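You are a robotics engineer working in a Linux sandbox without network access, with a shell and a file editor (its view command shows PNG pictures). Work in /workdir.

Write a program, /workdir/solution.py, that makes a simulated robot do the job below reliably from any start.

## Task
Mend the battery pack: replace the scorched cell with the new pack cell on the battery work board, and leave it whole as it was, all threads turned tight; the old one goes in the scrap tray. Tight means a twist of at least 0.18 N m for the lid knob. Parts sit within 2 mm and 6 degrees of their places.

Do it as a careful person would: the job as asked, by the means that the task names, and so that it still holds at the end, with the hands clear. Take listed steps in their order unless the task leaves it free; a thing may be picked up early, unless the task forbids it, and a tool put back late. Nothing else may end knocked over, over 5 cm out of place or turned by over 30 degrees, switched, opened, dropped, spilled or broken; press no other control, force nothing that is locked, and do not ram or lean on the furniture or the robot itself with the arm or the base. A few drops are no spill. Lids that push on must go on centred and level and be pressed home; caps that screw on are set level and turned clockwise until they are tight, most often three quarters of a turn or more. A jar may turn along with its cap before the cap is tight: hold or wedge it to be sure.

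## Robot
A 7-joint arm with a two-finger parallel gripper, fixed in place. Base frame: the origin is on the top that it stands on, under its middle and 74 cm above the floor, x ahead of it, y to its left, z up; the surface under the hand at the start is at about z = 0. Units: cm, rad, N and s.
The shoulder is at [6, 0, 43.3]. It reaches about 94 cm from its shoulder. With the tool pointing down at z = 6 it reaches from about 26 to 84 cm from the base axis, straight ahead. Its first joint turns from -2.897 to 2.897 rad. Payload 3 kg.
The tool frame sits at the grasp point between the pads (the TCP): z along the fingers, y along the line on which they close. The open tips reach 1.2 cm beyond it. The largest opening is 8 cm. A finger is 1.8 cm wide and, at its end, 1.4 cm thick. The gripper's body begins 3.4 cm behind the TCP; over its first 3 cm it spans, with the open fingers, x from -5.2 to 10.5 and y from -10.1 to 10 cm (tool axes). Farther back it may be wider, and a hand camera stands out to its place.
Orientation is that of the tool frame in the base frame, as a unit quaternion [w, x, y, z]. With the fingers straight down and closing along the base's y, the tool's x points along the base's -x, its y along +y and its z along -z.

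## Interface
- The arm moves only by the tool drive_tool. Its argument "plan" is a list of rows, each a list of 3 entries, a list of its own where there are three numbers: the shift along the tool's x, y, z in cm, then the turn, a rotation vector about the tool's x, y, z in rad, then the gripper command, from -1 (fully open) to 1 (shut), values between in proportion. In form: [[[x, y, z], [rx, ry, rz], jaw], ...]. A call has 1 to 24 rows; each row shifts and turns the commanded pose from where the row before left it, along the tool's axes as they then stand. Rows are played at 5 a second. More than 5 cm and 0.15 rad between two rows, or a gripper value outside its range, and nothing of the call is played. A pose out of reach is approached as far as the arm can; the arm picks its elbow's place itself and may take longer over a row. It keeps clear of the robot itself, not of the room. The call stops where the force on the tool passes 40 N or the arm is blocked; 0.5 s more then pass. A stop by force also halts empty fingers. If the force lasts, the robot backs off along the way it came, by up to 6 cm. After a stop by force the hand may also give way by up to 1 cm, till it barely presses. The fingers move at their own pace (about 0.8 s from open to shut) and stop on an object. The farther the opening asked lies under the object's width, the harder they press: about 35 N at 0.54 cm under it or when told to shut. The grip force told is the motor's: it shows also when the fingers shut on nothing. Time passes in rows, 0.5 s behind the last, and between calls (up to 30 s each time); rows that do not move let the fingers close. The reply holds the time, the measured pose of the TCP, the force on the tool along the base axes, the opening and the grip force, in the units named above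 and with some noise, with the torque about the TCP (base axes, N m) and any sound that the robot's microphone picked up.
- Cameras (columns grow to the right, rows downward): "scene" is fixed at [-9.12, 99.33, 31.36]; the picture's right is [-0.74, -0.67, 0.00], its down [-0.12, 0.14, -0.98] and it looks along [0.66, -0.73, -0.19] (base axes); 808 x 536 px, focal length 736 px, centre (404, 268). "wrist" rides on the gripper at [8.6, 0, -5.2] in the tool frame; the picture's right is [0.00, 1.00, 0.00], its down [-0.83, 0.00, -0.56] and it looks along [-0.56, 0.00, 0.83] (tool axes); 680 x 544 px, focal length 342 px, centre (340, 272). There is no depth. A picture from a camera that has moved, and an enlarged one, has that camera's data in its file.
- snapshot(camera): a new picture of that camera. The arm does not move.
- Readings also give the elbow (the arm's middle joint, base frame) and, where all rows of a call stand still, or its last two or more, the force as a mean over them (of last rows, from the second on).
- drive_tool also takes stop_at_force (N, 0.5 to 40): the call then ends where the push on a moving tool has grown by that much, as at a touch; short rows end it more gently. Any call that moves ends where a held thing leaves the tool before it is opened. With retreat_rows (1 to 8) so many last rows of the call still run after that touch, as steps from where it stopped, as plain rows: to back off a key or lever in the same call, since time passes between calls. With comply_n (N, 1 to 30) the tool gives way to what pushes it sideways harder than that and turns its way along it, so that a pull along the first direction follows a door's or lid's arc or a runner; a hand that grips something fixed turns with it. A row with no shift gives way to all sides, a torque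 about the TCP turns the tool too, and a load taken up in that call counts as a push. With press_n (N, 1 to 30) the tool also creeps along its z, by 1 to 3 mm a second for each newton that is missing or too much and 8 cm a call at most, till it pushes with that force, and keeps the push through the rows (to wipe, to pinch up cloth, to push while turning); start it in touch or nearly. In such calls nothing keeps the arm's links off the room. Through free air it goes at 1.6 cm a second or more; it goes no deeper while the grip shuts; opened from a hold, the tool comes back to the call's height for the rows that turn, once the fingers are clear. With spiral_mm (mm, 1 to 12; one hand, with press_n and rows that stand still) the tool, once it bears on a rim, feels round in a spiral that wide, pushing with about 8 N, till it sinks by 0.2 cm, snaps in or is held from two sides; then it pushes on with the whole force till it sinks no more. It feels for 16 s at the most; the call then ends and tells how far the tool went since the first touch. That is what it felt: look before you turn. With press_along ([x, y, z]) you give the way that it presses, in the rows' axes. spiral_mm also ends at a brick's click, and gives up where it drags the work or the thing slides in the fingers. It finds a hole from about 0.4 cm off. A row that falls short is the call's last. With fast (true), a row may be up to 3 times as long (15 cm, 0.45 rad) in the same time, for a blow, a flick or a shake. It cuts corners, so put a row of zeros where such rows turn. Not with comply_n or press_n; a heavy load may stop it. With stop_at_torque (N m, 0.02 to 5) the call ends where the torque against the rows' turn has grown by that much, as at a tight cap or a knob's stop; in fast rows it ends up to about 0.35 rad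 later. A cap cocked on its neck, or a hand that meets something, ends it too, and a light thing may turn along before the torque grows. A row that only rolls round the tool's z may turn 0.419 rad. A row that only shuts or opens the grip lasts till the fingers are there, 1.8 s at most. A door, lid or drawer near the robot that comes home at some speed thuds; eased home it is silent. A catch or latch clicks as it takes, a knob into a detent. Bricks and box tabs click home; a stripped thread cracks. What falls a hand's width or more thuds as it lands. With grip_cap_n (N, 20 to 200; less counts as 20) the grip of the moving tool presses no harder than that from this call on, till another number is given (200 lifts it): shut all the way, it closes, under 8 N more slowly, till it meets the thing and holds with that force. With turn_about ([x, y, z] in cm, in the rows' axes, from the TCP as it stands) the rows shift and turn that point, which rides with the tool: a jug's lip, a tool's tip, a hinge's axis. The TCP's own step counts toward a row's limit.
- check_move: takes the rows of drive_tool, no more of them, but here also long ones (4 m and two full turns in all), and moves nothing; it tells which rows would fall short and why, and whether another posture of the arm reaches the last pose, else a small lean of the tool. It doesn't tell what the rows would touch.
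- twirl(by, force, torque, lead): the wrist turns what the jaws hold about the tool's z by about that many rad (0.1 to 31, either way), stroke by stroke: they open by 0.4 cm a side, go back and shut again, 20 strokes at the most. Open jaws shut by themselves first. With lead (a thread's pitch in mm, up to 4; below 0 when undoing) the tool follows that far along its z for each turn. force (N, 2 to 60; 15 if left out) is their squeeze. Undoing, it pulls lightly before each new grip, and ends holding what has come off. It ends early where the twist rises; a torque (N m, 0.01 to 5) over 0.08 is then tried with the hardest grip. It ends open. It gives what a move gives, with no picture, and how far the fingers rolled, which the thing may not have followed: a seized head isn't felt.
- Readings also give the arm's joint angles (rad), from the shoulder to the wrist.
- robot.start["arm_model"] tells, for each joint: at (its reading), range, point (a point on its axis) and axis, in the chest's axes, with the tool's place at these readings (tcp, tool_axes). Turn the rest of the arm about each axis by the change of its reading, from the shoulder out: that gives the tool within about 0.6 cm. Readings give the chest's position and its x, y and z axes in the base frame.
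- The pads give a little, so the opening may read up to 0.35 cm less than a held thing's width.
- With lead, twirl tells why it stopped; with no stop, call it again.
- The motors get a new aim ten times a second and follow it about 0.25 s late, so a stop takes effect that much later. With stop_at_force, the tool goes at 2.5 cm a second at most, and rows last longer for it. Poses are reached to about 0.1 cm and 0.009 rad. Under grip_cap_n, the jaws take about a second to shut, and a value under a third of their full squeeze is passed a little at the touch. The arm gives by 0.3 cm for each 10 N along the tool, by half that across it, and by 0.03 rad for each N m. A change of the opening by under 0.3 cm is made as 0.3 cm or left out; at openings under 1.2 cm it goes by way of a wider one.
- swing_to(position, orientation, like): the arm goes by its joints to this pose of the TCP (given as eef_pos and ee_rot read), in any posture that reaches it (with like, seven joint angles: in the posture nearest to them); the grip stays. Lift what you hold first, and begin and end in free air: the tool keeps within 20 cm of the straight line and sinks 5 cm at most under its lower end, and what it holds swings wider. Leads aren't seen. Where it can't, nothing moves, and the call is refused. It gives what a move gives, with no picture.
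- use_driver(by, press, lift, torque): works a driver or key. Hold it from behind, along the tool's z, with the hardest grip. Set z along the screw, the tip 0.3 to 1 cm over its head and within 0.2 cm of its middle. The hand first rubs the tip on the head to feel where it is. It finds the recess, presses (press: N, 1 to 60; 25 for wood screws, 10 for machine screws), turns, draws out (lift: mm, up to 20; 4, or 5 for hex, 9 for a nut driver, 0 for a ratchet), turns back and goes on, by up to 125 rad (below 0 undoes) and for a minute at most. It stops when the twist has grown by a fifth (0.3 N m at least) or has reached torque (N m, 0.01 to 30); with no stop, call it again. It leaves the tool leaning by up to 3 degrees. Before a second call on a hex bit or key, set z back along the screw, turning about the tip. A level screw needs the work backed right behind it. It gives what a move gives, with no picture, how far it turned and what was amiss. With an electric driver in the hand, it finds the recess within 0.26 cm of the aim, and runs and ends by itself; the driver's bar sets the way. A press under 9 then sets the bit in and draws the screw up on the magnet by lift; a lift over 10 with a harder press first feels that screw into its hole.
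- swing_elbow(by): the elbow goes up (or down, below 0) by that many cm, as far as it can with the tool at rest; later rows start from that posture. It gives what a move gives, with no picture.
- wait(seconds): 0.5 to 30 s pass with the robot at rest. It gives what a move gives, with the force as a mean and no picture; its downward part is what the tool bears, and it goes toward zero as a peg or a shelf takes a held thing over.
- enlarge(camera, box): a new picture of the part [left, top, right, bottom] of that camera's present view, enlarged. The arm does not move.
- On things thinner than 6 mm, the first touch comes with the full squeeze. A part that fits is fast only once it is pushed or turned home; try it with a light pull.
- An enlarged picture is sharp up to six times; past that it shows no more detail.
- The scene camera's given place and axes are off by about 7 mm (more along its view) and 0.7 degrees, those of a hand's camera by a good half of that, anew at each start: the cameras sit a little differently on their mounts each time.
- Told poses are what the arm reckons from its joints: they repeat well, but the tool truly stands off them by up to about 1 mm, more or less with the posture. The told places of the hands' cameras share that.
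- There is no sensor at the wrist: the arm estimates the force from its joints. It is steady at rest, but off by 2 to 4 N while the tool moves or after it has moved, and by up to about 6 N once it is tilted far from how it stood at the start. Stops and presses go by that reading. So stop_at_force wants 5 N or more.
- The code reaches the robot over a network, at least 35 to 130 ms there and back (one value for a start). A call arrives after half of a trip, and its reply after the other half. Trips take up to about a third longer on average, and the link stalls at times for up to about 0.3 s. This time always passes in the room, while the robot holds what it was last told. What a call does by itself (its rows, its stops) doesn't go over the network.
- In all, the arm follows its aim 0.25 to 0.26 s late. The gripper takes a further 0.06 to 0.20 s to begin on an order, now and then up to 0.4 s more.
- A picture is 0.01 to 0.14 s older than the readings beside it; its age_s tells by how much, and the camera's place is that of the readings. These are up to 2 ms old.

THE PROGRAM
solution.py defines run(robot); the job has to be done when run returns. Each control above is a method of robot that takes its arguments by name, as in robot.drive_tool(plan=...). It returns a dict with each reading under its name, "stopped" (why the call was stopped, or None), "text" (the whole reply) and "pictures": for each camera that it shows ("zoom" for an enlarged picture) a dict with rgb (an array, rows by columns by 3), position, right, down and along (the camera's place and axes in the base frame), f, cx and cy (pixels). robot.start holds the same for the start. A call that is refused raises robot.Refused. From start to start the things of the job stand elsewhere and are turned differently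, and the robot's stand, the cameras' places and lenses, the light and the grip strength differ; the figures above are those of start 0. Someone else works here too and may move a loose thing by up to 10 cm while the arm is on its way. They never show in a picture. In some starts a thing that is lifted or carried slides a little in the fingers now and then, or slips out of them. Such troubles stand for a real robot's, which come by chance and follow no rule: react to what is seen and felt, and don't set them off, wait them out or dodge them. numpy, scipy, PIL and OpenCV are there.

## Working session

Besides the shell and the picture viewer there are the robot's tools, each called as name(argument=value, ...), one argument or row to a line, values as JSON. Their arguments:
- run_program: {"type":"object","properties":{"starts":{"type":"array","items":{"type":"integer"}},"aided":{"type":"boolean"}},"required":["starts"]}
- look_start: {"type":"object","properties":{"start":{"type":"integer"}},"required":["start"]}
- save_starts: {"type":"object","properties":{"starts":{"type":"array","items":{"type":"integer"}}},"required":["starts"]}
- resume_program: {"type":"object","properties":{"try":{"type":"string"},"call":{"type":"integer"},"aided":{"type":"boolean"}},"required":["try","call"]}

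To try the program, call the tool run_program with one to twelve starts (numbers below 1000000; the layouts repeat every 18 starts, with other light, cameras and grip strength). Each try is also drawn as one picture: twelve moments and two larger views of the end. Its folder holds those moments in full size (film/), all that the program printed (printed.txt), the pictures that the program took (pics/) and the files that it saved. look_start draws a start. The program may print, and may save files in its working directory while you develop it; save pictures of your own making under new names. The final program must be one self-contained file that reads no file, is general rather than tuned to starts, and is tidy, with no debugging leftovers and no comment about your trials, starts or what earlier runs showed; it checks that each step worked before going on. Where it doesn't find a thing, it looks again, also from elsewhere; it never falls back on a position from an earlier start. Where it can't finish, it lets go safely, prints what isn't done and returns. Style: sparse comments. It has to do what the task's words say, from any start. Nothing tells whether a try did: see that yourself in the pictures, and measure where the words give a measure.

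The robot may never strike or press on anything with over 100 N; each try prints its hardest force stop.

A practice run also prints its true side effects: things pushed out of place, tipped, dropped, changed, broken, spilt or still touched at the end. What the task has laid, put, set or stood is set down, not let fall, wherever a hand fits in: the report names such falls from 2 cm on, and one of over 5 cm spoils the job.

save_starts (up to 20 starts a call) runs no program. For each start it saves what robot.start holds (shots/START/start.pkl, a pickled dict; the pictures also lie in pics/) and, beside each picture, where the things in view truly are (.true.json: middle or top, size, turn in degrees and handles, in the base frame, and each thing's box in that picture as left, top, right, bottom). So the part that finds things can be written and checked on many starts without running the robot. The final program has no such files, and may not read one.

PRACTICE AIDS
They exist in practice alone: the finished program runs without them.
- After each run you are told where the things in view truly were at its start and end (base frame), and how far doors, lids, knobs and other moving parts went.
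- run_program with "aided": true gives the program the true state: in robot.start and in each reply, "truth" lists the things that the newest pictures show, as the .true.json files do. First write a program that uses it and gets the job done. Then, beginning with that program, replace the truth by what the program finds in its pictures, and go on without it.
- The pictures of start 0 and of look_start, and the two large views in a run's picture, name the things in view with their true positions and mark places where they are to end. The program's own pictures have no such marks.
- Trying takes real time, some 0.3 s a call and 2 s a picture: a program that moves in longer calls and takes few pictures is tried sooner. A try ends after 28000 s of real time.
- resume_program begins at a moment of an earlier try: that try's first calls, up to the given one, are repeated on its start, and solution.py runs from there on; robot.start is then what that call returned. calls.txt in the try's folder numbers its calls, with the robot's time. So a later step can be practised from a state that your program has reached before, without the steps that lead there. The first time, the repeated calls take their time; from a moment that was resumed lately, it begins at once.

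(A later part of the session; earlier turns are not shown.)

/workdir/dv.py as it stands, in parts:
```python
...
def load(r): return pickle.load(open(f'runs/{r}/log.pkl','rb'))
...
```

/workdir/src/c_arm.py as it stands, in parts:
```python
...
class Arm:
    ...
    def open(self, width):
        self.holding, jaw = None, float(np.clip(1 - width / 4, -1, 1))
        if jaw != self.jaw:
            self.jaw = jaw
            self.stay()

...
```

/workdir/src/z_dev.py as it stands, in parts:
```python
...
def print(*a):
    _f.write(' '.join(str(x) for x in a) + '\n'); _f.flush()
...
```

```bash
cd /workdir; awk '/<< pick contact/,/END/' runs/009_start7/log.txt | cut -c1-260 | head -40; ls runs/009_start7 runs/009_start7/pics | head -80; cat dv.py mont.py
```

```text
<< pick contact board  [-0.    0.02  8.7   0.08  0.  ] cpu 0.2
#124 221.1 drive 9  [-0.12  0.11 13.99] w-0.39 e [-0.04  0.01 -0.  ] [-0.  0.  6.] F [0.7, -0.6, -0.9] -0.11 g 1.51 35.3 q7 -0.707 
>> park contact board
>> set_down contact board
#125 223.5 drive 19  [-13.3   -9.32  13.99] w-0.08 e [ 1.45  8.08 10.26] [1. 0. 3.] F [0.2, -0.3, -0.1] -0.19 g 0.0 24.2 q7 -1.073 heard: thud | stopped in row 8: the held thing left the tool; the commanded pose is now the measured one
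>> recover contact board
>> search contact board
#126 225.1 drive 1  [-13.28  -9.31  13.97] w-0.08 e [ 0.    0.02 -0.02] [-2. -1. -2.] F [0.4, 0.1, -0.3] -0.13 g 7.99 0.1 q7 -1.07 
#127 226.9 drive 6  [-13.27  -9.4   22.  ] w-0.08 e [-0.03 -0.03 -0.  ] [ 1. -2. -2.] F [0.2, 0.5, -0.9] 0.03 g 7.99 0.0 q7 -0.84 
#128 snapshot 
<< recognise contact board False [-13.24  -9.4   12.27   0.18   0.15] cpu 0.2
#129 231.8 drive 20  [-13.25  -9.36  21.97] w2.42 e [-0.04  0.02 -0.03] [-4. -3.  2.] F [0.4, -1.0, -0.5] -0.03 g 7.99 0.0 q7 -3.25 
#130 snapshot 
<< recognise contact board False [-13.24  -9.4   12.27   0.18   0.15] cpu 0.2
#131 235.2 drive 13  [ -0.03 -13.01  28.01] w1.38 e [-0.02 -0.03  0.01] [-1. -2. -1.] F [-0.7, 0.1, -0.8] -0.08 g 7.99 0.0 q7 -2.257 
#132 snapshot 
<< recognise contact board False [-13.24  -9.4   12.27   0.18   0.15] cpu 0.2
#133 241.0 drive 24  [-0.01  2.8  28.03] w-1.98 e [-0.01 -0.01  0.02] [-2. -1. -3.] F [0.1, -0.5, -0.3] -0.04 g 7.99 0.0 q7 1.105 
#134 242.0 drive 2  [ 0.01  3.02 28.04] w-2.03 e [-0.    0.02  0.04] [-3. -3. -4.] F [0.8, 0.7, -0.4] -0.03 g 7.99 0.0 q7 1.152 
#135 snapshot 
<< recognise contact board False [-13.24  -9.4   12.27   0.18   0.15] cpu 0.1
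#136 247.7 drive 24  [-12.78   2.25  27.96] w1.10 e [ 0.02 -0.04 -0.04] [ 4. -1. -2.] F [0.6, -0.1, 0.2] -0.05 g 7.99 0.1 q7 -1.656 
#137 250.3 drive 10  [-17.96   2.05  27.96] w2.38 e [-0.01  0.06 -0.04] [-3. -3. -6.] F [0.3, 1.1, -0.6] 0.03 g 7.99 0.1 q7 -2.705 
#138 snapshot 
   fit recognise [0.21]
   fit recognise [0.25]
<< recognise contact board False [-13.24  -9.4   12.27   0.18   0.15] cpu 0.2
#139 255.3 drive 21  [17.98  1.91 28.  ] w-0.52 e [ 0.05 -0.08 -0.  ] [ 0. -0. -0.] F [-0.8, -0.3, -0.8] -0.09 g 7.99 0.1 q7 -0.646 
#140 snapshot 
<< recognise contact board False [-13.24  -9.4   12.27   0.18   0.15] cpu 0.0
#141 259.3 drive 16  [-24.03 -12.94  27.97] w1.72 e [-0.06  0.03 -0.03] [ 2. -7. -4.] F [0.3, 0.8, 1.2] -0.14 g 7.99 0.0 q7 -2.063 
#142 snapshot 
<< recognise contact board False [-13.24  -9.4   12.27   0.18   0.15] cpu 0.2
#143 263.4 drive 16  [ 19.78 -15.78  28.03] w0.26 e [ 0.05 -0.07  0.03] [ 1. -5. -5.] F [0.1, -0.4, 0.7] 0.01 g 7.99 0.0 q7 -0.675 
#144 snapshot 
<< recognise contact board False [-13.24  -9.4   12.27   0.18   0.15] cpu 0.0
#145 267.0 drive 14  [-10.03   3.98  27.99] w-0.39 e [-0.02 -0.03 -0.01] [-0.  2. -0.] F [0.7, 0.1, -1.2] 0.04 g 7.99 0.0 q7 0.3 
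#146 snapshot 
<< recognise contact board False [-13.24  -9.4   12.27   0.18   0.15] cpu 0.2
#147 272.6 drive 24  [ 9.12  3.94 27.97] w2.49 e [ 0.03 -0.06 -0.03] [-2.  5. -2.] F [-0.4, -0.6, -0.7] -0.08 g 7.99 0.1 q7 -2.567 
runs/009_start7:
calls.txt
film
film.png
log.txt
pics
printed.txt
rec.pkl
solution.py

runs/009_start7/pics:
000_scene.json
000_scene.png
000_wrist.json
000_wrist.png
002_scene.json
002_scene.png
004_wrist.json
004_wrist.png
007_wrist.json
007_wrist.png
009_wrist.json
009_wrist.png
012_wrist.json
012_wrist.png
014_wrist.json
014_wrist.png
017_wrist.json
017_wrist.png
023_wrist.json
023_wrist.png
053_wrist.json
053_wrist.png
054_wrist.json
054_wrist.png
056_wrist.json
056_wrist.png
060_wrist.json
060_wrist.png
070_wrist.json
070_wrist.png
102_wrist.json
102_wrist.png
103_wrist.json
103_wrist.png
105_wrist.json
105_wrist.png
109_wrist.json
109_wrist.png
117_wrist.json
117_wrist.png
129_wrist.json
129_wrist.png
132_wrist.json
132_wrist.png
140_wrist.json
140_wrist.png
150_wrist.json
150_wrist.png
156_wrist.json
156_wrist.png
158_wrist.json
158_wrist.png
160_wrist.json
160_wrist.png
164_wrist.json
164_wrist.png
167_wrist.json
167_wrist.png
170_wrist.json
170_wrist.png
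172_wrist.json
172_wrist.png
174_wrist.json
174_wrist.png
176_wrist.json
176_wrist.png
180_wrist.json
180_wrist.png
import pickle,numpy as np,cv2
from mont import mont
from scipy.spatial.transform import Rotation as Rot
RUNS=['007_start4','007_start6','007_start7','007_start22','007_start24','007_start25','006_start3','006_start6']
def load(r): return pickle.load(open(f'runs/{r}/log.pkl','rb'))
def crop(im,u,v,h,s=4):
    M=np.array([[1/s,0,u-h],[0,1/s,v-h]],float)
    return cv2.warpAffine(im,M,(int(2*h*s),int(2*h*s)),flags=cv2.INTER_CUBIC|cv2.WARP_INVERSE_MAP)
import json,time
np.set_printoptions(suppress=True,linewidth=200,precision=3)
def lib(*names):
    g={}
    for n in names: exec(compile(open(f'src/{n}.py').read(),f'src/{n}.py','exec'),g)
    return g
def truth(i,cam='scene'):
    t=json.load(open(f'shots/{i}/pics/000_{cam}.true.json'))
    return t if isinstance(t,list) else [v for v in t.values() if isinstance(v,list) and v and isinstance(v[0],dict)][0]
def th(tr,name): return [t for t in tr if t['name']==name]
def overlay(g,view,bodies,others=(),reach=.08,s=2):
    im=cv2.resize(np.clip(view.rgb,0,255).astype(np.uint8),None,fx=s,fy=s,interpolation=cv2.INTER_CUBIC)
    for b in bodies:
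        rows,n=g['observe'](view,b,[o for o in (*bodies,*others) if o is not b],reach)
        uv=view.project(g['apply'](b.T,rows[:,:3])); m=((uv-rows[:,3:5])*rows[:,5:7]).sum(1)
        for p,r,mm in zip(uv,rows,m):
            cv2.circle(im,tuple((((p+.5)*s-.5)*16).astype(int)),14,(0,255,0) if r[7]>.3 and abs(mm)<1.2 else (255,255,0) if r[7]>.3 else (0,128,255),-1,cv2.LINE_AA,4)
    c=cv2.resize(view.clear(),None,fx=s,fy=s); im[(c>.2)&(c<.8)]=(255,0,255)
    return im
import sys
from PIL import Image, ImageDraw
def mont(files,out,cols,w=None,labels=None):
    ims=[Image.open(f).convert('RGB') if isinstance(f,str) else (f if isinstance(f,Image.Image) else Image.fromarray(f)) for f in files]
    if w: ims=[i.resize((w,int(i.height*w/i.width)),Image.LANCZOS) for i in ims]
    W=max(i.width for i in ims);H=max(i.height for i in ims)
    rows=(len(ims)+cols-1)//cols
    M=Image.new('RGB',(W*cols,H*rows))
    for k,i in enumerate(ims):
        M.paste(i,((k%cols)*W,(k//cols)*H))
        if labels: ImageDraw.Draw(M).text(((k%cols)*W+3,(k//cols)*H+3),str(labels[k]),fill=(255,255,0))
    M.save(out)
if __name__=='__main__':
    mont(sys.argv[4:],sys.argv[1],int(sys.argv[2]),int(sys.argv[3]) or None,[f[-28:] for f in sys.argv[4:]])
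```

```bash
cd /workdir; P=runs/009_start7/pics; python3 mont.py v/a.png 3 560 $P/140_wrist.png $P/150_wrist.png $P/156_wrist.png $P/158_wrist.png $P/160_wrist.png $P/167_wrist.png; ls runs/009_start3/pics | grep png | tr '\n' ' '; cat runs/009_start3/printed.txt | head -20; head -20 runs/009_start3/calls.txt
```

```text
000_scene.png 000_wrist.png 002_scene.png 004_wrist.png 007_wrist.png 009_wrist.png 012_wrist.png 014_wrist.png 017_wrist.png 022_wrist.png 058_wrist.png 059_wrist.png 061_wrist.png 065_wrist.png 075_wrist.png 103_wrist.png 104_wrist.png 106_wrist.png 110_wrist.png 118_wrist.png 130_wrist.png 133_wrist.png 141_wrist.png 153_wrist.png 157_wrist.png 163_wrist.png 165_wrist.png 169_wrist.png 177_wrist.png 181_wrist.png 187_wrist.png 191_wrist.png 201_wrist.png 205_wrist.png 219_wrist.png 221_wrist.png 224_wrist.png 236_wrist.png 239_wrist.png 254_wrist.png 256_wrist.png 259_wrist.png 269_wrist.png 272_wrist.png 286_wrist.png 289_wrist.png 293_wrist.png 296_wrist.png 310_wrist.png 325_wrist.png 339_wrist.png 355_wrist.png 361_wrist.png 364_wrist.png 376_wrist.png 379_wrist.png 393_wrist.png 396_wrist.png 399_wrist.png 410_wrist.png 413_wrist.png 460_wrist.png 463_wrist.png 474_wrist.png 477_wrist.png 530_wrist.png 548_wrist.png 553_wrist.png 558_wrist.png 570_wrist.png 576_wrist.png 593_wrist.png 598_wrist.png 602_wrist.png 609_wrist.png 614_wrist.png 617_wrist.png 1 1.6 s drive_tool
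2 1.6 s snapshot
3 5.0 s drive_tool
4 5.0 s snapshot
5 10.3 s drive_tool
6 10.4 s snapshot
7 14.2 s drive_tool
8 14.2 s snapshot
9 16.0 s drive_tool
10 16.1 s snapshot
11 20.5 s drive_tool
12 20.5 s snapshot
13 24.1 s drive_tool
14 24.2 s snapshot
15 29.1 s drive_tool
16 34.5 s drive_tool
17 38.2 s drive_tool
18 38.3 s snapshot
19 41.0 s drive_tool
20 41.8 s drive_tool
```

View /workdir/v/a.png

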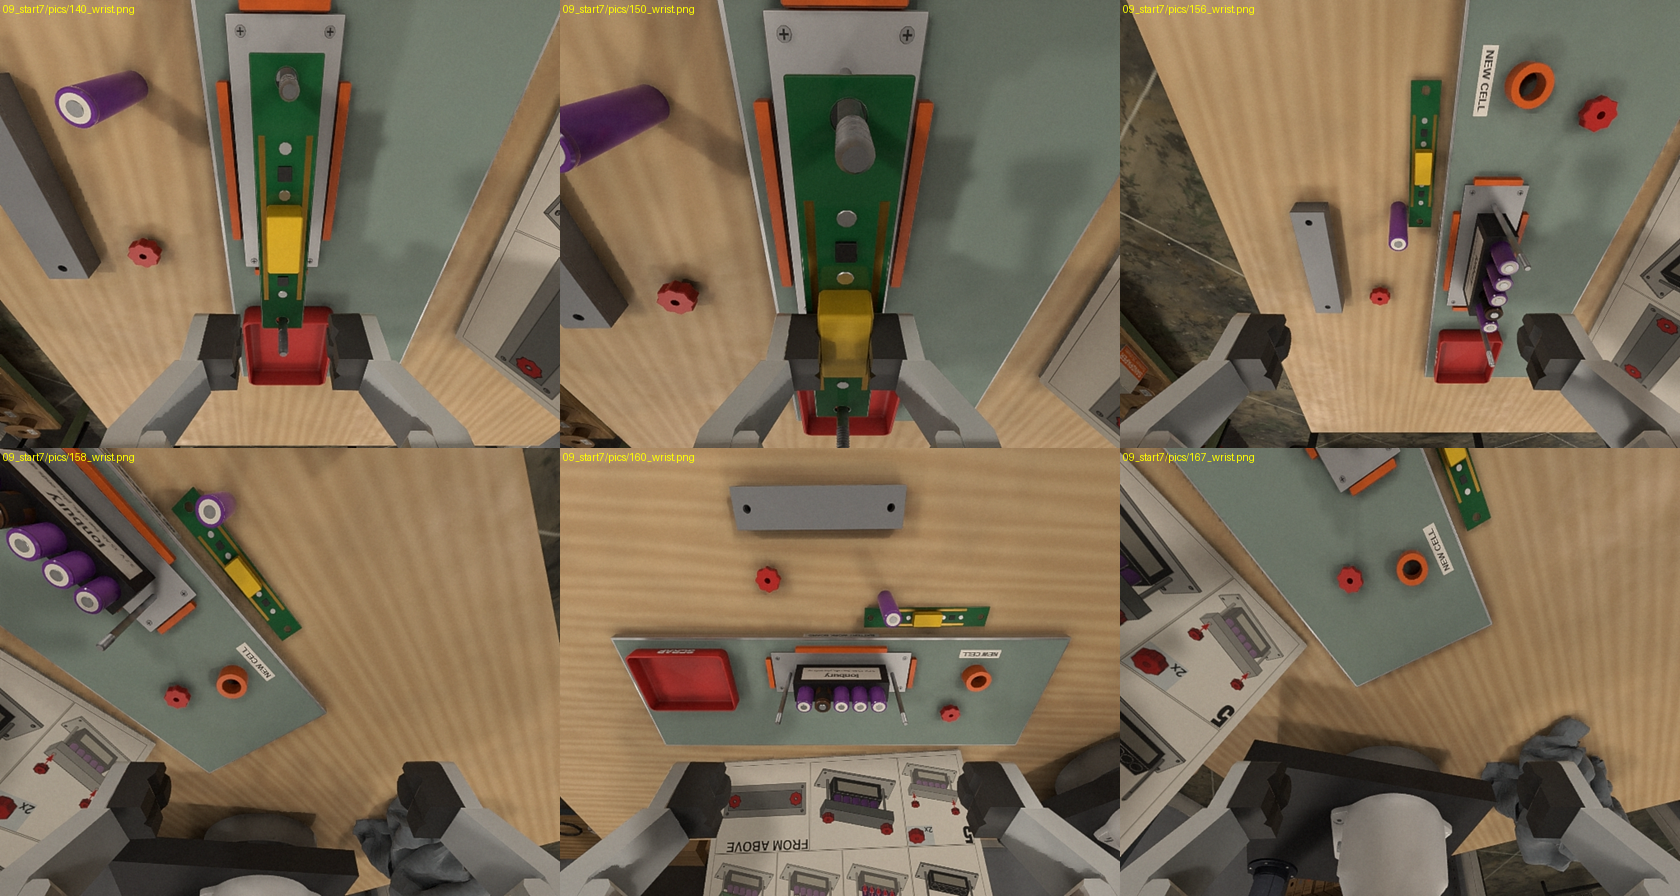

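View /workdir/runs/009_start3/film.png

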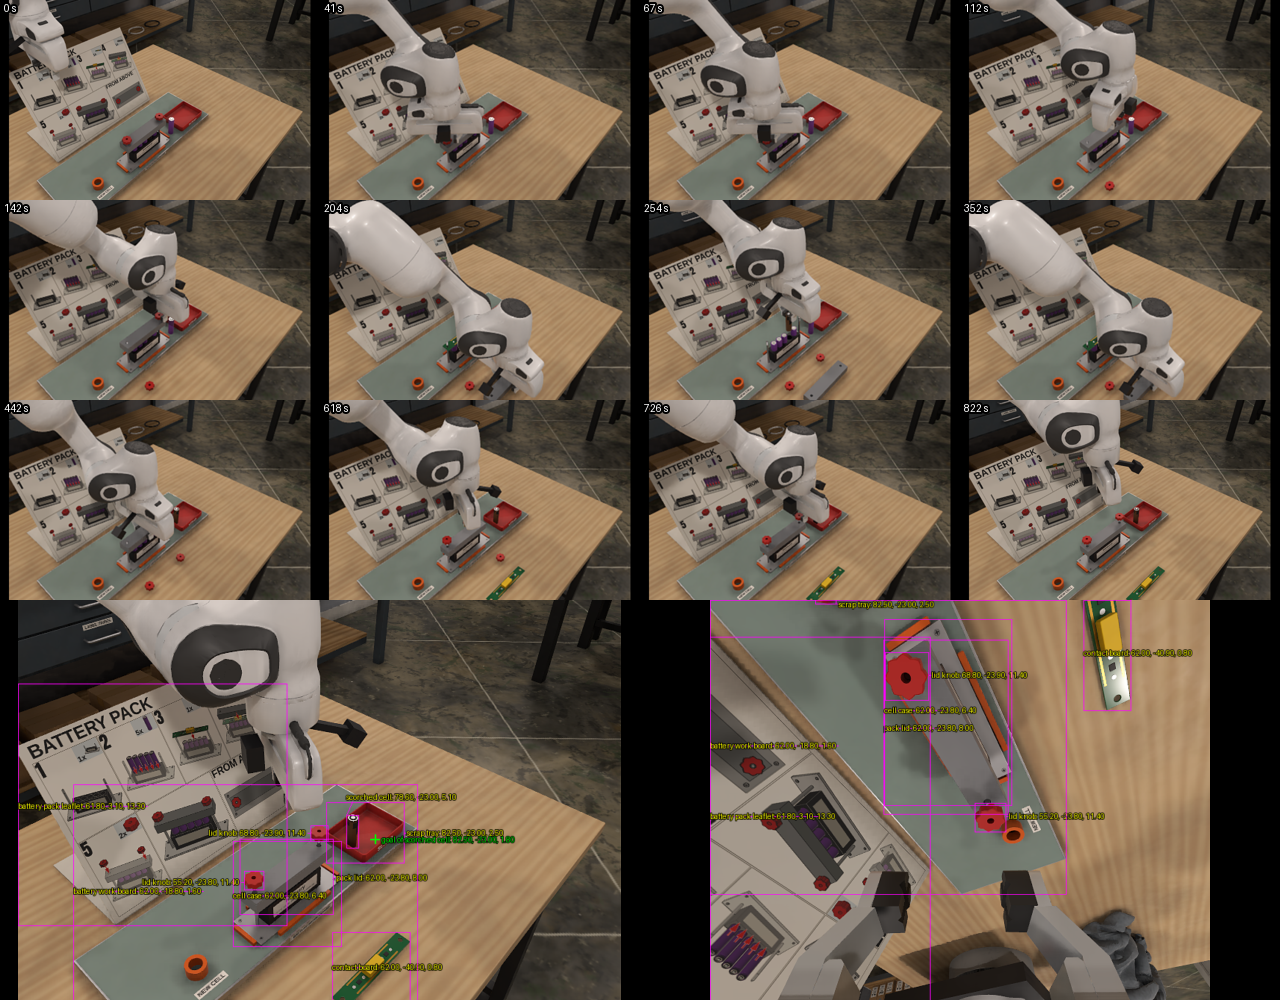

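```bash
cd /workdir; awk '/>> mount lid/,/<< mount lid/' runs/009_start3/log.txt | grep -v "drive 1 " | cut -c1-230
```

```text
>> mount lid
#221 338.5 drive 2  [-0.06 -0.   16.49] w-0.38 e [ 0.02  0.05 -0.01] [-2.  0.  0.] F [-2.8, -1.1, -0.6] -0.1 g 2.91 0.0 q7 -0.483 
#222 snapshot 
   fit measure [1.]
<< measure case True [-0.07 -0.05  0.    0.06  0.  ] cpu 0.1
>> pick lid
<< choose lid  [  0.09 -16.95   0.     0.25   0.  ] cpu 0.0
>> approach lid
#224 342.8 drive 12  [  0.21 -16.93   6.57] w-0.15 e [ 0.12  0.02 -0.03] [0. 0. 3.] F [-1.1, -0.4, 0.6] 0.01 g 5.0 0.1 q7 -0.717 
#225 snapshot 
   fit measure [0.88]
<< measure lid True [  0.13 -16.96   0.     0.34   0.  ] cpu 0.0
#226 344.3 drive 4  [  0.22 -16.89   4.12] w-0.15 e [0.08 0.07 0.02] [0. 0. 1.] F [-1.2, -1.0, -0.3] -0.02 g 5.0 0.1 q7 -0.717 
#227 346.2 drive 7 {'stop_at_force': 10} [  0.25 -16.93   1.65] w-0.15 e [0.11 0.03 0.05] [0. 0. 1.] F [-1.6, -0.9, 0.3] 0.02 g 5.0 0.1 q7 -0.716 
<< approach lid True [  0.13 -16.96   0.     0.34   0.  ] cpu 0.1
#233 351.8 drive 2  [  0.16 -17.02   1.62] w-0.15 e [ 0.1  -0.01  0.05] [0. 0. 1.] F [-2.1, -0.2, 0.6] 0.06 g 3.53 42.9 q7 -0.719 
#234 snapshot 
   fit seize [0.72]
   fit fit_grip [0.73]
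<< seize lid True [  0.16 -17.03   0.     0.06   0.  ] cpu 0.1 grip [ 0.02 -0.03 -1.63  0.16  0.01] seen [-0.01 -0.03 -1.6   0.16  0.09] 0.73
<< pick lid  [  0.16 -17.03   0.     0.06   0.  ] cpu 0.2
#235 353.5 drive 5  [  0.18 -16.97   3.07] w-0.15 e [0.12 0.04 0.  ] [0. 0. 1.] F [-1.4, -0.2, -1.3] -0.15 g 3.53 42.8 q7 -0.719 
#236 357.4 drive 16  [-0.04  0.04 14.16] w-0.37 e [0.05 0.05 0.02] [ 0. -2.  8.] F [-1.2, -0.9, 0.4] -0.01 g 3.53 43.0 q7 -0.492 
#237 snapshot 
   fit fit_grip [0.82]
<< check_grip lid  [-0.08  0.03 12.53  0.47  0.11] cpu 0.0 grip [ 0.02 -0.03 -1.63  0.16  0.01] seen [-0.01 -0.03 -1.6   0.16  0.09] 0.73
>> lower_on lid
#239 359.5 drive 3 {'stop_at_force': 10} [-0.08  0.06 13.21] w-0.37 e [0.01 0.07 0.02] [ 0. -2.  8.] F [-1.7, 0.2, 0.9] -0.17 g 3.53 43.0 q7 -0.494 
#246 367.3 drive 13 {'stop_at_force': 9} [-0.01 -0.08 10.1 ] w-0.37 e [0.04 0.03 0.07] [0. 0. 6.] F [-0.7, 0.2, 1.5] 0.03 g 3.53 42.9 q7 -0.492 
<< lower_on lid True [-0.08  0.03 12.53  0.47  0.11] cpu 0.0
#248 370.0 drive 6  [ 0.02 -0.12 14.01] w-0.37 e [ 0.07 -0.01 -0.02] [0. 0. 6.] F [-1.4, -0.5, -0.4] -0.24 g 4.94 0.1 q7 -0.485 
#249 371.0 drive 2  [ 0.03  0.01 16.52] w-0.38 e [0.1  0.06 0.02] [-2.  0.  8.] F [-0.8, -1.7, -0.1] -0.14 g 4.94 0.1 q7 -0.476 
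#250 snapshot 
   fit measure [1.]
<< measure case True [-0.04 -0.09  0.   -0.13  0.  ] cpu 0.0
   fit sits [0.85]
<< sits lid False [-0.09 -0.08  8.7  -0.24  1.22] cpu 0.1
>> pick lid
<< choose lid  [-0.09 -0.08  8.7  -0.24  1.22] cpu 0.0
>> approach lid
#252 372.9 drive 2  [-0.1  -0.02 15.28] w-0.39 e [-0.04  0.05 -0.03] [-2.  1.  1.] F [-1.2, -1.7, 0.2] 0.02 g 4.94 0.1 q7 -0.463 
#253 snapshot 
   fit measure [0.84]
<< measure lid True [-0.09 -0.09  8.7  -0.2   1.22] cpu 0.0
#254 374.3 drive 4  [-0.07 -0.04 12.79] w-0.39 e [-0.01  0.05 -0.02] [-2. -1.  1.] F [-1.2, -0.5, 0.3] -0.16 g 4.94 0.1 q7 -0.468 
#255 376.5 drive 8 {'stop_at_force': 10} [-0.   -0.07 10.32] w-0.39 e [0.05 0.02 0.02] [-2. -1.  1.] F [-1.6, -0.4, 1.1] -0.16 g 4.94 0.0 q7 -0.471 
<< approach lid True [-0.09 -0.09  8.7  -0.2   1.22] cpu 0.1
#256 378.2 drive 2  [-0.   -0.07 10.3 ] w-0.39 e [ 0.05  0.02 -0.  ] [-2. -1.  1.] F [-1.5, -0.3, 1.2] -0.14 g 3.53 43.0 q7 -0.471 
#257 snapshot 
   fit seize [0.39]
   fit fit_grip [0.78]
<< seize lid True [-0.11 -0.03  8.7  -0.28  1.22] cpu 0.1 grip [-0.04  0.02 -1.61  0.2   0.08] seen [ 0.01 -0.03 -1.81  0.21 -1.02] 0.78
<< pick lid  [-0.11 -0.03  8.7  -0.28  1.22] cpu 0.1
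#258 379.9 drive 5  [-0.06 -0.04 11.8 ] w-0.39 e [ 0.    0.05 -0.  ] [-2. -1.  1.] F [-0.8, 0.3, -1.0] -0.24 g 3.53 42.8 q7 -0.468 
#259 380.9 drive 2  [ 0.03 -0.01 14.09] w-0.38 e [ 0.03  0.08 -0.01] [-1. -3.  6.] F [-0.3, -0.7, -0.5] -0.06 g 3.53 43.2 q7 -0.496 
#260 snapshot 
   fit fit_grip [0.83]
<< check_grip lid  [-0.06  0.01 12.46  0.14  0.16] cpu 0.0 grip [-0.04  0.02 -1.61  0.2   0.08] seen [ 0.01 -0.03 -1.81  0.21 -1.02] 0.78
>> lower_on lid
#262 383.0 drive 3 {'stop_at_force': 10} [ 0.01 -0.   13.11] w-0.38 e [ 0.01  0.09 -0.04] [ 1. -3.  6.] F [-0.4, -0.7, -0.6] 0.01 g 3.53 42.6 q7 -0.497 
#270 392.4 drive 13 {'stop_at_force': 9} [ 0.03 -0.08 10.35] w-0.38 e [0.07 0.1  0.39] [1. 7. 9.] F [-3.6, 1.5, 6.1] -0.1 g 3.53 43.0 q7 -0.497 
<< lower_on lid False [-0.06  0.01 12.46  0.14  0.16] cpu 0.0
#271 395.6 drive 9  [-0.04 -0.13 13.69] w-0.38 e [ 0.    0.05 -0.03] [ 1. -1. 11.] F [-1.0, -1.0, -1.1] -0.22 g 3.53 43.4 q7 -0.496 
#272 396.5 drive 2  [ 0.05 -0.07 14.09] w-0.38 e [ 0.04  0.02 -0.01] [-1. -3.  6.] F [-1.7, -0.5, -0.7] -0.13 g 3.53 42.4 q7 -0.494 
#273 snapshot 
   fit fit_grip [0.82]
<< check_grip lid  [-0.05 -0.04 12.47  0.16  0.12] cpu 0.0 grip [-0.04  0.02 -1.61  0.2   0.08] seen [ 0.01 -0.03 -1.81  0.21 -1.02] 0.78
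   fit measure [1.]
<< measure case True [-0.07 -0.05  0.    0.1   0.  ] cpu 0.1
>> lower_on lid
#275 398.6 drive 3 {'stop_at_force': 10} [-0.07  0.03 13.15] w-0.38 e [-0.03  0.08 -0.  ] [ 1. -1.  2.] F [-1.7, 0.0, -0.9] -0.04 g 3.53 42.9 q7 -0.494 
#282 406.4 drive 13 {'stop_at_force': 9} [ 0.06 -0.08 10.34] w-0.38 e [0.06 0.06 0.34] [1. 7. 6.] F [-4.3, 0.9, 6.1] 0.07 g 3.53 43.2 q7 -0.496 
#283 411.6 drive 10 {'press_n': 8, 'spiral_mm': 2} [-0.05  0.06 10.34] w-0.38 e [-0.04  0.2   0.34] [-7. -5. 10.] F [-0.4, -1.2, 0.2] -0.06 g 3.53 42.9 q7 -0.494 the tool went since the first touch: [-0.1, 0.15, 0.01] | stopped in
#284 412.6 drive 2 {'stop_at_force': 9} [-0.03  0.05 10.29] w-0.38 e [ 0.02 -0.01  0.28] [-7.  3. 10.] F [-3.2, 0.3, 7.7] -0.11 g 3.53 42.9 q7 -0.49 
<< lower_on lid False [-0.05 -0.04 12.47  0.16  0.12] cpu 0.0
#285 414.9 drive 9  [-0.15  0.08 13.83] w-0.38 e [-0.1   0.02 -0.  ] [-7. -3. 10.] F [-1.1, -1.1, -1.5] -0.1 g 3.53 43.0 q7 -0.485 
#286 415.9 drive 2  [-0.07  0.02 14.14] w-0.37 e [-0.03  0.07  0.03] [-7. -3. 12.] F [-2.0, -1.3, -1.1] -0.14 g 3.53 43.4 q7 -0.492 
#287 snapshot 
   fit fit_grip [0.81]
<< check_grip lid  [-0.18  0.02 12.56  0.64  0.93] cpu 0.0 grip [-0.07  0.02 -1.59  0.2   1.03] seen [-0.02 -0.03 -1.79  0.21 -0.07] 0.78
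   fit measure [1.]
<< measure case True [-0.03  0.01  0.    0.44  0.  ] cpu 0.1
>> lower_on lid
#289 418.0 drive 3 {'stop_at_force': 10} [-0.04  0.01 13.13] w-0.37 e [-0.04  0.   -0.01] [-7.  2.  5.] F [-1.1, -0.9, -1.3] 0.2 g 3.53 43.0 q7 -0.501 
#295 425.3 drive 13 {'stop_at_force': 9} [ 0.09 -0.05 10.35] w-0.38 e [-0.05 -0.01  0.36] [-3.  8.  6.] F [0.0, -0.2, 0.1] -0.12 g 3.53 43.1 q7 -0.499 stopped in row 13: the force on the tool changed by as much as was asked; the c
#296 442.5 drive 10 {'press_n': 8, 'spiral_mm': 2} [ 0.03  0.05 10.3 ] w-0.36 e [-0.11  0.09 -0.05] [-5. -2. 22.] F [-2.4, -5.5, 8.8] -0.66 g 3.53 43.5 q7 -0.511 the tool went since the first touch: [-0.07, 0.09, -0.06]
#297 443.4 drive 2 {'stop_at_force': 9} [ 0.09  0.08 10.3 ] w-0.37 e [0.06 0.03 0.31] [-7. -2. 14.] F [-5.1, -4.4, 15.8] -0.17 g 3.53 43.0 q7 -0.501 
<< lower_on lid False [-0.18  0.02 12.56  0.64  0.93] cpu 0.1
#298 445.8 drive 9  [ 0.    0.48 13.32] w-0.37 e [-0.03  0.43 -0.46] [-3. 10. 22.] F [-0.4, -0.8, -1.4] -0.22 g 3.53 43.1 q7 -0.494 
#299 446.8 drive 2  [ 0.07 -0.08 14.1 ] w-0.36 e [ 0.06 -0.08  0.01] [2. 2. 5.] F [-2.8, -0.6, 0.2] -0.13 g 3.53 42.3 q7 -0.503 
#300 snapshot 
   fit fit_grip [0.85]
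<< check_grip lid  [-0.08 -0.05 12.54  0.44  1.29] cpu 0.0 grip [-0.1   0.02 -1.58  0.22  2.16] seen [-0.05 -0.03 -1.78  0.22  1.06] 0.78
   fit measure [1.]
<< measure case True [-0.05 -0.04  0.    0.39  0.  ] cpu 0.1
>> lower_on lid
#302 449.1 drive 3 {'stop_at_force': 10} [ 0.04 -0.11 13.12] w-0.36 e [ 0.05 -0.06 -0.01] [-0.  4.  2.] F [-2.1, -1.0, 0.0] 0.1 g 3.53 42.5 q7 -0.517 
#310 457.7 drive 13 {'stop_at_force': 9} [ 0.04 -0.07 10.31] w-0.37 e [ 0.03 -0.05  0.31] [-0. 12.  1.] F [-3.8, 0.1, 6.2] -0.04 g 3.53 43.0 q7 -0.513 
#311 474.5 drive 10 {'press_n': 8, 'spiral_mm': 2} [ 0.1  -0.09 10.27] w-0.37 e [ 0.09 -0.07  0.27] [-0.  4.  1.] F [-6.6, 6.0, 9.0] -0.39 g 3.53 42.7 q7 -0.513 the tool went since the first touch: [0.06, -0.02, -0.03]
#312 475.4 drive 2 {'stop_at_force': 9} [ 0.11 -0.12 10.26] w-0.37 e [ 0.01 -0.03  0.29] [ 4.  4. -5.] F [-9.5, 7.1, 13.1] -0.14 g 3.53 42.9 q7 -0.513 
<< lower_on lid False [-0.08 -0.05 12.54  0.44  1.29] cpu 0.1
#313 477.8 drive 9  [ 0.15 -0.33 13.5 ] w-0.36 e [ 0.05 -0.23 -0.28] [-0.  4.  1.] F [-1.7, 0.8, -1.0] -0.22 g 3.53 42.6 q7 -0.51 
>> park lid
>> set_down lid
#314 481.7 drive 15  [  0.05 -17.01   3.59] w-0.14 e [0.01 0.   0.01] [-4.  0.  1.] F [-0.4, -1.2, 0.0] -0.03 g 3.53 42.8 q7 -0.724 
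#315 snapshot 
   fit fit_grip [0.74]
<< check_grip lid  [ -0.09 -16.97   2.03  -0.13   0.99] cpu 0.0 grip [-0.11  0.02 -1.57  0.22  3.1 ] seen [-0.07 -0.03 -1.77  0.23  2.  ] 0.78
#316 483.4 drive 5 {'stop_at_force': 12} [ -0.   -16.97   2.43] w-0.14 e [-0.03  0.04  0.05] [-0. -4. -2.] F [-1.7, -0.3, -0.3] 0.14 g 3.53 42.6 q7 -0.742 
#317 485.2 drive 6 {'stop_at_force': 8} [  0.09 -17.07   1.8 ] w-0.14 e [ 0.06 -0.06  0.32] [ 2.  6. -4.] F [-1.6, 0.7, 4.6] -0.03 g 3.53 43.1 q7 -0.733 
#319 488.3 drive 6  [  0.05 -17.     5.52] w-0.14 e [0.02 0.01 0.05] [-4. -2. -2.] F [-0.9, -0.9, 0.4] -0.21 g 4.92 0.1 q7 -0.733 
<< set_down lid  [ -0.02 -17.03   0.    -0.32   0.  ] cpu 0.1
<< park lid  [ -0.02 -17.03   0.    -0.32   0.  ] cpu 0.4
#320 491.5 drive 13  [-0.08 -0.01 16.5 ] w-0.38 e [-0.03  0.02 -0.  ] [-2. -4. -6.] F [-3.0, -0.2, 0.1] -0.05 g 4.92 0.0 q7 -0.457 
#321 snapshot 
   fit measure [1.]
<< measure case True [-0.01 -0.01  0.    0.19  0.  ] cpu 0.1
>> pick lid
<< choose lid  [ -0.02 -17.03   0.    -0.32   0.  ] cpu 0.0
>> approach lid
#323 495.4 drive 12  [ -0.05 -16.98   6.58] w-0.16 e [-0.03  0.05 -0.02] [ 2. -0.  1.] F [-0.5, -1.0, 0.6] -0.01 g 4.92 0.0 q7 -0.688 
#324 snapshot 
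   fit measure [0.86]
<< measure lid True [  0.05 -17.09   0.     0.05   0.  ] cpu 0.0
#325 496.9 drive 4  [  0.02 -17.07   4.04] w-0.16 e [-0.03  0.02 -0.06] [ 2. -0. -6.] F [-2.2, -0.2, 0.6] 0.02 g 4.92 0.0 q7 -0.688 
#326 499.1 drive 8 {'stop_at_force': 10} [  0.07 -17.1    1.62] w-0.16 e [ 0.02 -0.01  0.02] [ 2. -0. -6.] F [-1.4, -0.6, 0.7] -0.03 g 4.92 0.0 q7 -0.688 
<< approach lid True [  0.05 -17.09   0.     0.05   0.  ] cpu 0.1
#334 505.6 drive 2  [  0.13 -17.12   1.65] w-0.16 e [0.07 0.01 0.07] [-0. -4. -3.] F [-2.5, -1.3, 0.1] -0.1 g 3.53 43.1 q7 -0.689 
#335 snapshot 
   fit seize [0.71]
   fit fit_grip [0.75]
<< seize lid True [  0.08 -17.15   0.     0.02   0.  ] cpu 0.1 grip [ 0.03 -0.03 -1.65  0.07  0.15] seen [-0.01 -0.03 -1.62  0.08  0.23] 0.75
<< pick lid  [  0.08 -17.15   0.     0.02   0.  ] cpu 0.2
#336 507.3 drive 5  [  0.07 -17.11   3.1 ] w-0.16 e [0.01 0.02 0.02] [ 2. -2. -3.] F [-2.7, -0.8, -0.9] -0.08 g 3.53 42.8 q7 -0.689 
#337 511.1 drive 16  [-0.05  0.06 14.18] w-0.39 e [-0.    0.03  0.03] [ 1. -1. -3.] F [-2.3, -0.8, 0.2] -0.13 g 3.53 43.4 q7 -0.454 
#338 snapshot 
   fit fit_grip [0.84]
<< check_grip lid  [-0.05  0.05 12.51  0.02  0.04] cpu 0.0 grip [ 0.03 -0.03 -1.65  0.07  0.15] seen [-0.01 -0.03 -1.62  0.08  0.23] 0.75
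>> lower_on lid
#340 513.3 drive 3 {'stop_at_force': 10} [-0.07  0.07 13.22] w-0.39 e [-0.03  0.04  0.02] [ 3.  1. -3.] F [-1.7, -0.5, 0.8] -0.07 g 3.53 42.8 q7 -0.454 
#348 521.9 drive 13 {'stop_at_force': 9} [ 0.01  0.03 10.05] w-0.38 e [0.03 0.02 0.03] [ 1. -1. -1.] F [-2.2, -1.3, 0.9] 0.16 g 3.53 43.0 q7 -0.466 
<< lower_on lid True [-0.05  0.05 12.51  0.02  0.04] cpu 0.0
#350 524.8 drive 6  [-0.03  0.04 14.02] w-0.38 e [-0.    0.03 -0.  ] [ 1. -1. -1.] F [-0.8, -1.3, 0.0] -0.14 g 4.94 0.0 q7 -0.459 
#351 525.8 drive 2  [ 0.    0.05 16.55] w-0.38 e [0.01 0.06 0.05] [-0. -4.  4.] F [-0.9, -1.4, 0.2] -0.24 g 4.94 0.1 q7 -0.456 
#352 snapshot 
   fit measure [1.]
<< measure case True [-0.02 -0.04  0.    0.14  0.  ] cpu 0.0
   fit sits [0.52]
<< sits lid True [-0.05  0.04  8.44  0.11  0.43] cpu 0.1
<< mount lid  [-0.05  0.04  8.44  0.11  0.43] cpu 2.2
```

```bash
cd /workdir; cat > tr.py <<'E'
import pickle,sys,numpy as np
r=sys.argv[1]; a,b=int(sys.argv[2]),int(sys.argv[3]); names=sys.argv[4:]
rec=pickle.load(open(f'runs/{r}/rec.pkl','rb'))
for i,(n,k,x) in enumerate(rec):
    if a<=i<=b and n=='snapshot' and x.get('truth'):
        print(i,[ {kk:v for kk,v in t.items() if kk in('name','centre','turn','tilt','size','top')} for t in x['truth'] if any(s in t['name'] for s in names)])
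E
python3 tr.py 009_start3 215 340 contact 'pack lid' | cut -c1-330; P=runs/009_start3/pics; python3 - <<'E'
import pickle
rec=pickle.load(open('/workdir/runs/009_start3/rec.pkl','rb'))
print([i for i,(n,k,x) in enumerate(rec) if n=='snapshot'])
import glob
print(sorted(int(f[-13:-10]) for f in glob.glob('/workdir/runs/009_start3/pics/*wrist.png')))
E
```

```text
220 [{'name': 'contact board', 'centre': [61.9, -23.9, 9.5], 'size': [15.2, 2.6, 1.5], 'tilt': 0}, {'name': 'pack lid', 'centre': [62.1, -40.8, 1.1], 'size': [16.2, 3.6, 2.2], 'tilt': 0}]
222 [{'name': 'contact board', 'centre': [61.9, -23.9, 9.5], 'size': [15.2, 2.6, 1.5], 'tilt': 0}, {'name': 'pack lid', 'centre': [62.1, -40.8, 1.1], 'size': [16.2, 3.6, 2.2], 'tilt': 0}]
225 [{'name': 'pack lid', 'centre': [62.1, -40.8, 1.1], 'size': [16.2, 3.6, 2.2], 'tilt': 0}]
234 [{'name': 'pack lid', 'centre': [62.1, -40.8, 1.1], 'size': [16.2, 3.6, 2.2], 'tilt': 0}]
237 [{'name': 'contact board', 'centre': [61.9, -23.9, 9.5], 'size': [15.2, 2.6, 1.5], 'tilt': 0}, {'name': 'pack lid', 'centre': [61.9, -23.8, 13.6], 'size': [16.2, 3.6, 2.2], 'tilt': 0}]
250 [{'name': 'pack lid', 'centre': [61.9, -23.9, 9.6], 'size': [16.2, 3.6, 2.2], 'tilt': 0}]
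253 [{'name': 'pack lid', 'centre': [61.9, -23.9, 9.6], 'size': [16.2, 3.6, 2.2], 'tilt': 0}]
257 [{'name': 'pack lid', 'centre': [61.9, -23.9, 9.6], 'size': [16.2, 3.6, 2.2], 'tilt': 0}]
260 [{'name': 'contact board', 'centre': [61.9, -23.9, 9.5], 'size': [15.2, 2.6, 1.5], 'tilt': 0}, {'name': 'pack lid', 'centre': [62.0, -23.8, 13.4], 'size': [16.2, 3.6, 2.2], 'tilt': 1}]
273 [{'name': 'contact board', 'centre': [61.9, -23.9, 9.5], 'size': [15.2, 2.6, 1.5], 'tilt': 0}, {'name': 'pack lid', 'centre': [62.0, -23.9, 13.4], 'size': [16.2, 3.6, 2.2], 'tilt': 1}]
287 [{'name': 'contact board', 'centre': [61.9, -23.8, 13.3], 'size': [15.2, 2.6, 1.5], 'tilt': 1}, {'name': 'pack lid', 'centre': [61.9, -23.8, 13.4], 'size': [16.2, 3.6, 2.2], 'tilt': 1}]
300 [{'name': 'contact board', 'centre': [62.0, -23.9, 13.3], 'size': [15.2, 2.6, 1.5], 'tilt': 0}, {'name': 'pack lid', 'centre': [62.0, -23.9, 13.4], 'size': [16.2, 3.6, 2.2], 'tilt': 0}]
315 [{'name': 'contact board', 'centre': [61.9, -40.8, 2.8], 'size': [15.2, 2.6, 1.5], 'tilt': 0}, {'name': 'pack lid', 'centre': [61.9, -40.8, 2.9], 'size': [16.2, 3.6, 2.2], 'tilt': 0}]
321 [{'name': 'pack lid', 'centre': [62.0, -40.9, 1.1], 'size': [16.2, 3.6, 2.2], 'tilt': 0}]
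324 [{'name': 'contact board', 'centre': [62.0, -40.9, 0.8], 'size': [15.2, 2.6, 1.5], 'tilt': 0}, {'name': 'pack lid', 'centre': [62.0, -40.9, 1.1], 'size': [16.2, 3.6, 2.2], 'tilt': 0}]
335 [{'name': 'contact board', 'centre': [62.0, -40.9, 0.8], 'size': [15.2, 2.6, 1.5], 'tilt': 0}, {'name': 'pack lid', 'centre': [62.0, -41.0, 1.1], 'size': [16.2, 3.6, 2.2], 'tilt': 0}]
338 [{'name': 'contact board', 'centre': [62.0, -40.9, 0.8], 'size': [15.2, 2.6, 1.5], 'tilt': 0}, {'name': 'pack lid', 'centre': [61.9, -23.8, 13.6], 'size': [16.2, 3.6, 2.2], 'tilt': 0}]
[2, 4, 6, 8, 10, 12, 14, 18, 46, 47, 49, 52, 60, 82, 83, 85, 88, 95, 106, 109, 116, 127, 130, 136, 138, 141, 149, 152, 158, 161, 171, 174, 187, 189, 192, 203, 206, 220, 222, 225, 234, 237, 250, 253, 257, 260, 273, 287, 300, 315, 321, 324, 335, 338, 352, 354, 357, 368, 371, 415, 418, 429, 432, 483, 500, 505, 510, 522, 527, 544, 549, 553, 559, 564, 567]
[0, 4, 7, 9, 12, 14, 17, 22, 58, 59, 61, 65, 75, 103, 104, 106, 110, 118, 130, 133, 141, 153, 157, 163, 165, 169, 177, 181, 187, 191, 201, 205, 219, 221, 224, 236, 239, 254, 256, 259, 269, 272, 286, 289, 293, 296, 310, 325, 339, 355, 361, 364, 376, 379, 393, 396, 399, 410, 413, 460, 463, 474, 477, 530, 548, 553, 558, 570, 576, 593, 598, 602, 609, 614, 617]
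```

```bash
cd /workdir; awk '/>> mount contact/,/<< pick contact/' runs/009_start15/log.txt | grep -v "drive 1 " | cut -c1-200 | head -32; for s in 0 8 16; do echo == $s; grep -E 'tighten |<< sits|approach.*False|seize.*False|lower_on.*False|END' runs/009_start$s/log.txt | grep -v '>>' | cut -c1-150; done
```

```text
>> mount contact board
#261 454.9 drive 2  [ 0.03 -0.06 16.44] w-0.03 e [ 0.02 -0.03 -0.06] [ 6.  2. -5.] F [-0.3, -0.4, 1.3] 0.04 g 3.15 0.0 q7 -1.183 
#262 snapshot 
   fit measure [0.99]
<< measure case True [ 0.   -0.04  0.   -0.11  0.  ] cpu 0.1
>> pick contact board
<< choose contact board  [ 12.1  -16.99   0.     0.25   0.  ] cpu 0.0
>> approach contact board
#264 459.6 drive 13  [ 12.06 -16.98   6.56] w0.03 e [-0.04  0.01 -0.14] [ 2.  2. -1.] F [0.8, 0.2, 1.1] 0.1 g 2.85 0.1 q7 -1.15 
#265 snapshot 
   fit measure [0.79]
<< measure contact board True [ 12.13 -17.     0.     0.28   0.  ] cpu 0.0
#266 461.2 drive 4  [ 12.03 -17.03   4.06] w0.03 e [-0.1  -0.03 -0.14] [ 2.  2. -1.] F [1.3, 1.6, 1.6] 0.04 g 2.85 0.2 q7 -1.147 
#267 463.4 drive 8 {'stop_at_force': 10} [ 12.06 -16.96   1.54] w0.03 e [-0.07  0.04 -0.16] [-0.  2. -1.] F [1.7, 0.7, 2.9] -0.05 g 2.85 0.0 q7 -1.143 
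<< approach contact board True [ 12.13 -17.     0.     0.28   0.  ] cpu 0.1
#269 465.4 drive 2  [ 12.14 -16.92   1.67] w0.03 e [-0.06  0.07 -0.15] [-0.  2. -2.] F [1.1, 0.3, 1.4] -0.1 g 2.48 36.9 q7 -1.141 
<< seize contact board False [ 12.13 -17.     0.     0.28   0.  ] cpu 0.0
#271 468.3 drive 6  [ 12.15 -17.     5.74] w0.03 e [-0.05 -0.01 -0.08] [-0.  2. -2.] F [1.5, -0.9, 0.0] -0.23 g 2.88 0.0 q7 -1.14 
<< choose contact board  [ 12.13 -17.     0.     0.28   0.  ] cpu 0.0
>> approach contact board
#272 469.3 drive 2  [ 12.08 -17.     6.55] w0.03 e [-0.05  0.   -0.15] [-0.  2. -1.] F [2.1, -0.7, 0.4] -0.03 g 2.88 0.0 q7 -1.141 
#273 snapshot 
   fit measure [0.8]
<< measure contact board True [ 12.13 -17.01   0.     0.24   0.  ] cpu 0.0
#274 470.9 drive 4  [ 12.07 -17.04   4.01] w0.03 e [-0.06 -0.03 -0.19] [ 2.  2. -1.] F [1.1, 0.8, 3.7] -0.05 g 2.88 0.1 q7 -1.152 
#275 473.1 drive 8 {'stop_at_force': 10} [ 12.08 -16.98   1.58] w0.03 e [-0.05  0.03 -0.12] [-0.  2. -1.] F [-0.9, 0.8, 1.6] -0.03 g 2.88 0.1 q7 -1.147 
<< approach contact board True [ 12.13 -17.01   0.     0.24   0.  ] cpu 0.1
#277 475.1 drive 2  [ 12.16 -16.93   1.65] w0.03 e [-0.03  0.06 -0.13] [-0.  2. -1.] F [-1.2, 0.3, 0.6] -0.05 g 2.48 36.9 q7 -1.145 
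<< seize contact board False [ 12.13 -17.01   0.     0.24   0.  ] cpu 0.0
#279 478.2 drive 6  [ 12.14 -16.94   5.64] w0.03 e [-0.05  0.05 -0.14] [-0.  2. -1.] F [-0.1, -0.6, -0.7] -0.04 g 2.88 0.0 q7 -1.147 
<< choose contact board  [ 12.13 -17.01   0.     0.24   0.  ] cpu 0.0
>> approach contact board
== 0
<< sits new cell True [2.25 0.02 2.38 0.37 0.  ] cpu 0.1
<< sits contact board True [ 0.16 -0.04  8.76  0.45  0.18] cpu 0.2
<< sits lid True [0.11 0.06 8.54 0.55 0.11] cpu 0.1
tighten 0.34 0.26 0.96
tighten 0.17 0.03 0.9
<< tighten lid knob  [  6.82  -0.07  10.73 145.27   0.  ] cpu 0.6
tighten 0.0 -0.01 0.82
<< tighten lid knob  [ -6.77   0.01  10.77 127.45   0.  ] cpu 0.4
tighten 0.01 -0.01 0.75
<< tighten lid knob  [  6.71  -0.09  10.73 145.72   0.  ] cpu 0.4
END 445 calls 1564 s real
== 8
<< sits new cell True [2.1  0.02 2.32 0.1  0.  ] cpu 0.1
<< sits contact board True [-0.02 -0.04  8.77  0.01  0.5 ] cpu 0.2
<< sits lid True [-0.1  -0.02  8.63 -0.12  0.99] cpu 0.1
tighten 0.14 0.4 0.89
tighten 0.13 0.32 0.94
tighten 0.01 0.08 0.92
<< tighten lid knob  [  6.83  -0.06  10.73 -81.33   0.  ] cpu 0.8
tighten 0.06 0.41 1.0
tighten 0.1 0.02 0.86
<< tighten lid knob  [  -6.83    0.17   10.85 -120.46    0.  ] cpu 0.7
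tighten 0.0 -0.02 0.91
<< tighten lid knob  [  6.9   -0.07  10.73 -81.     0.  ] cpu 0.4
END 479 calls 1701 s real
== 16
<< sits new cell True [ 2.01 -0.08  2.39 -0.01  0.  ] cpu 0.1
<< sits contact board True [-0.03 -0.03  8.73  0.04  0.37] cpu 0.1
<< sits lid True [ 0.07 -0.02  8.56 -0.1   1.06] cpu 0.1
tighten 0.19 0.35 0.93
tighten -0.02 0.11 0.92
<< tighten lid knob  [  6.78  -0.11  10.74 -99.26   0.  ] cpu 0.7
tighten 0.07 0.42 0.93
tighten 0.13 -0.02 0.85
<< tighten lid knob  [  -6.86    0.05   10.76 -158.16    0.  ] cpu 0.7
tighten 0.05 0.01 0.99
<< tighten lid knob  [  6.8   -0.11  10.74 -54.82   0.  ] cpu 0.4
END 546 calls 1920 s real
```

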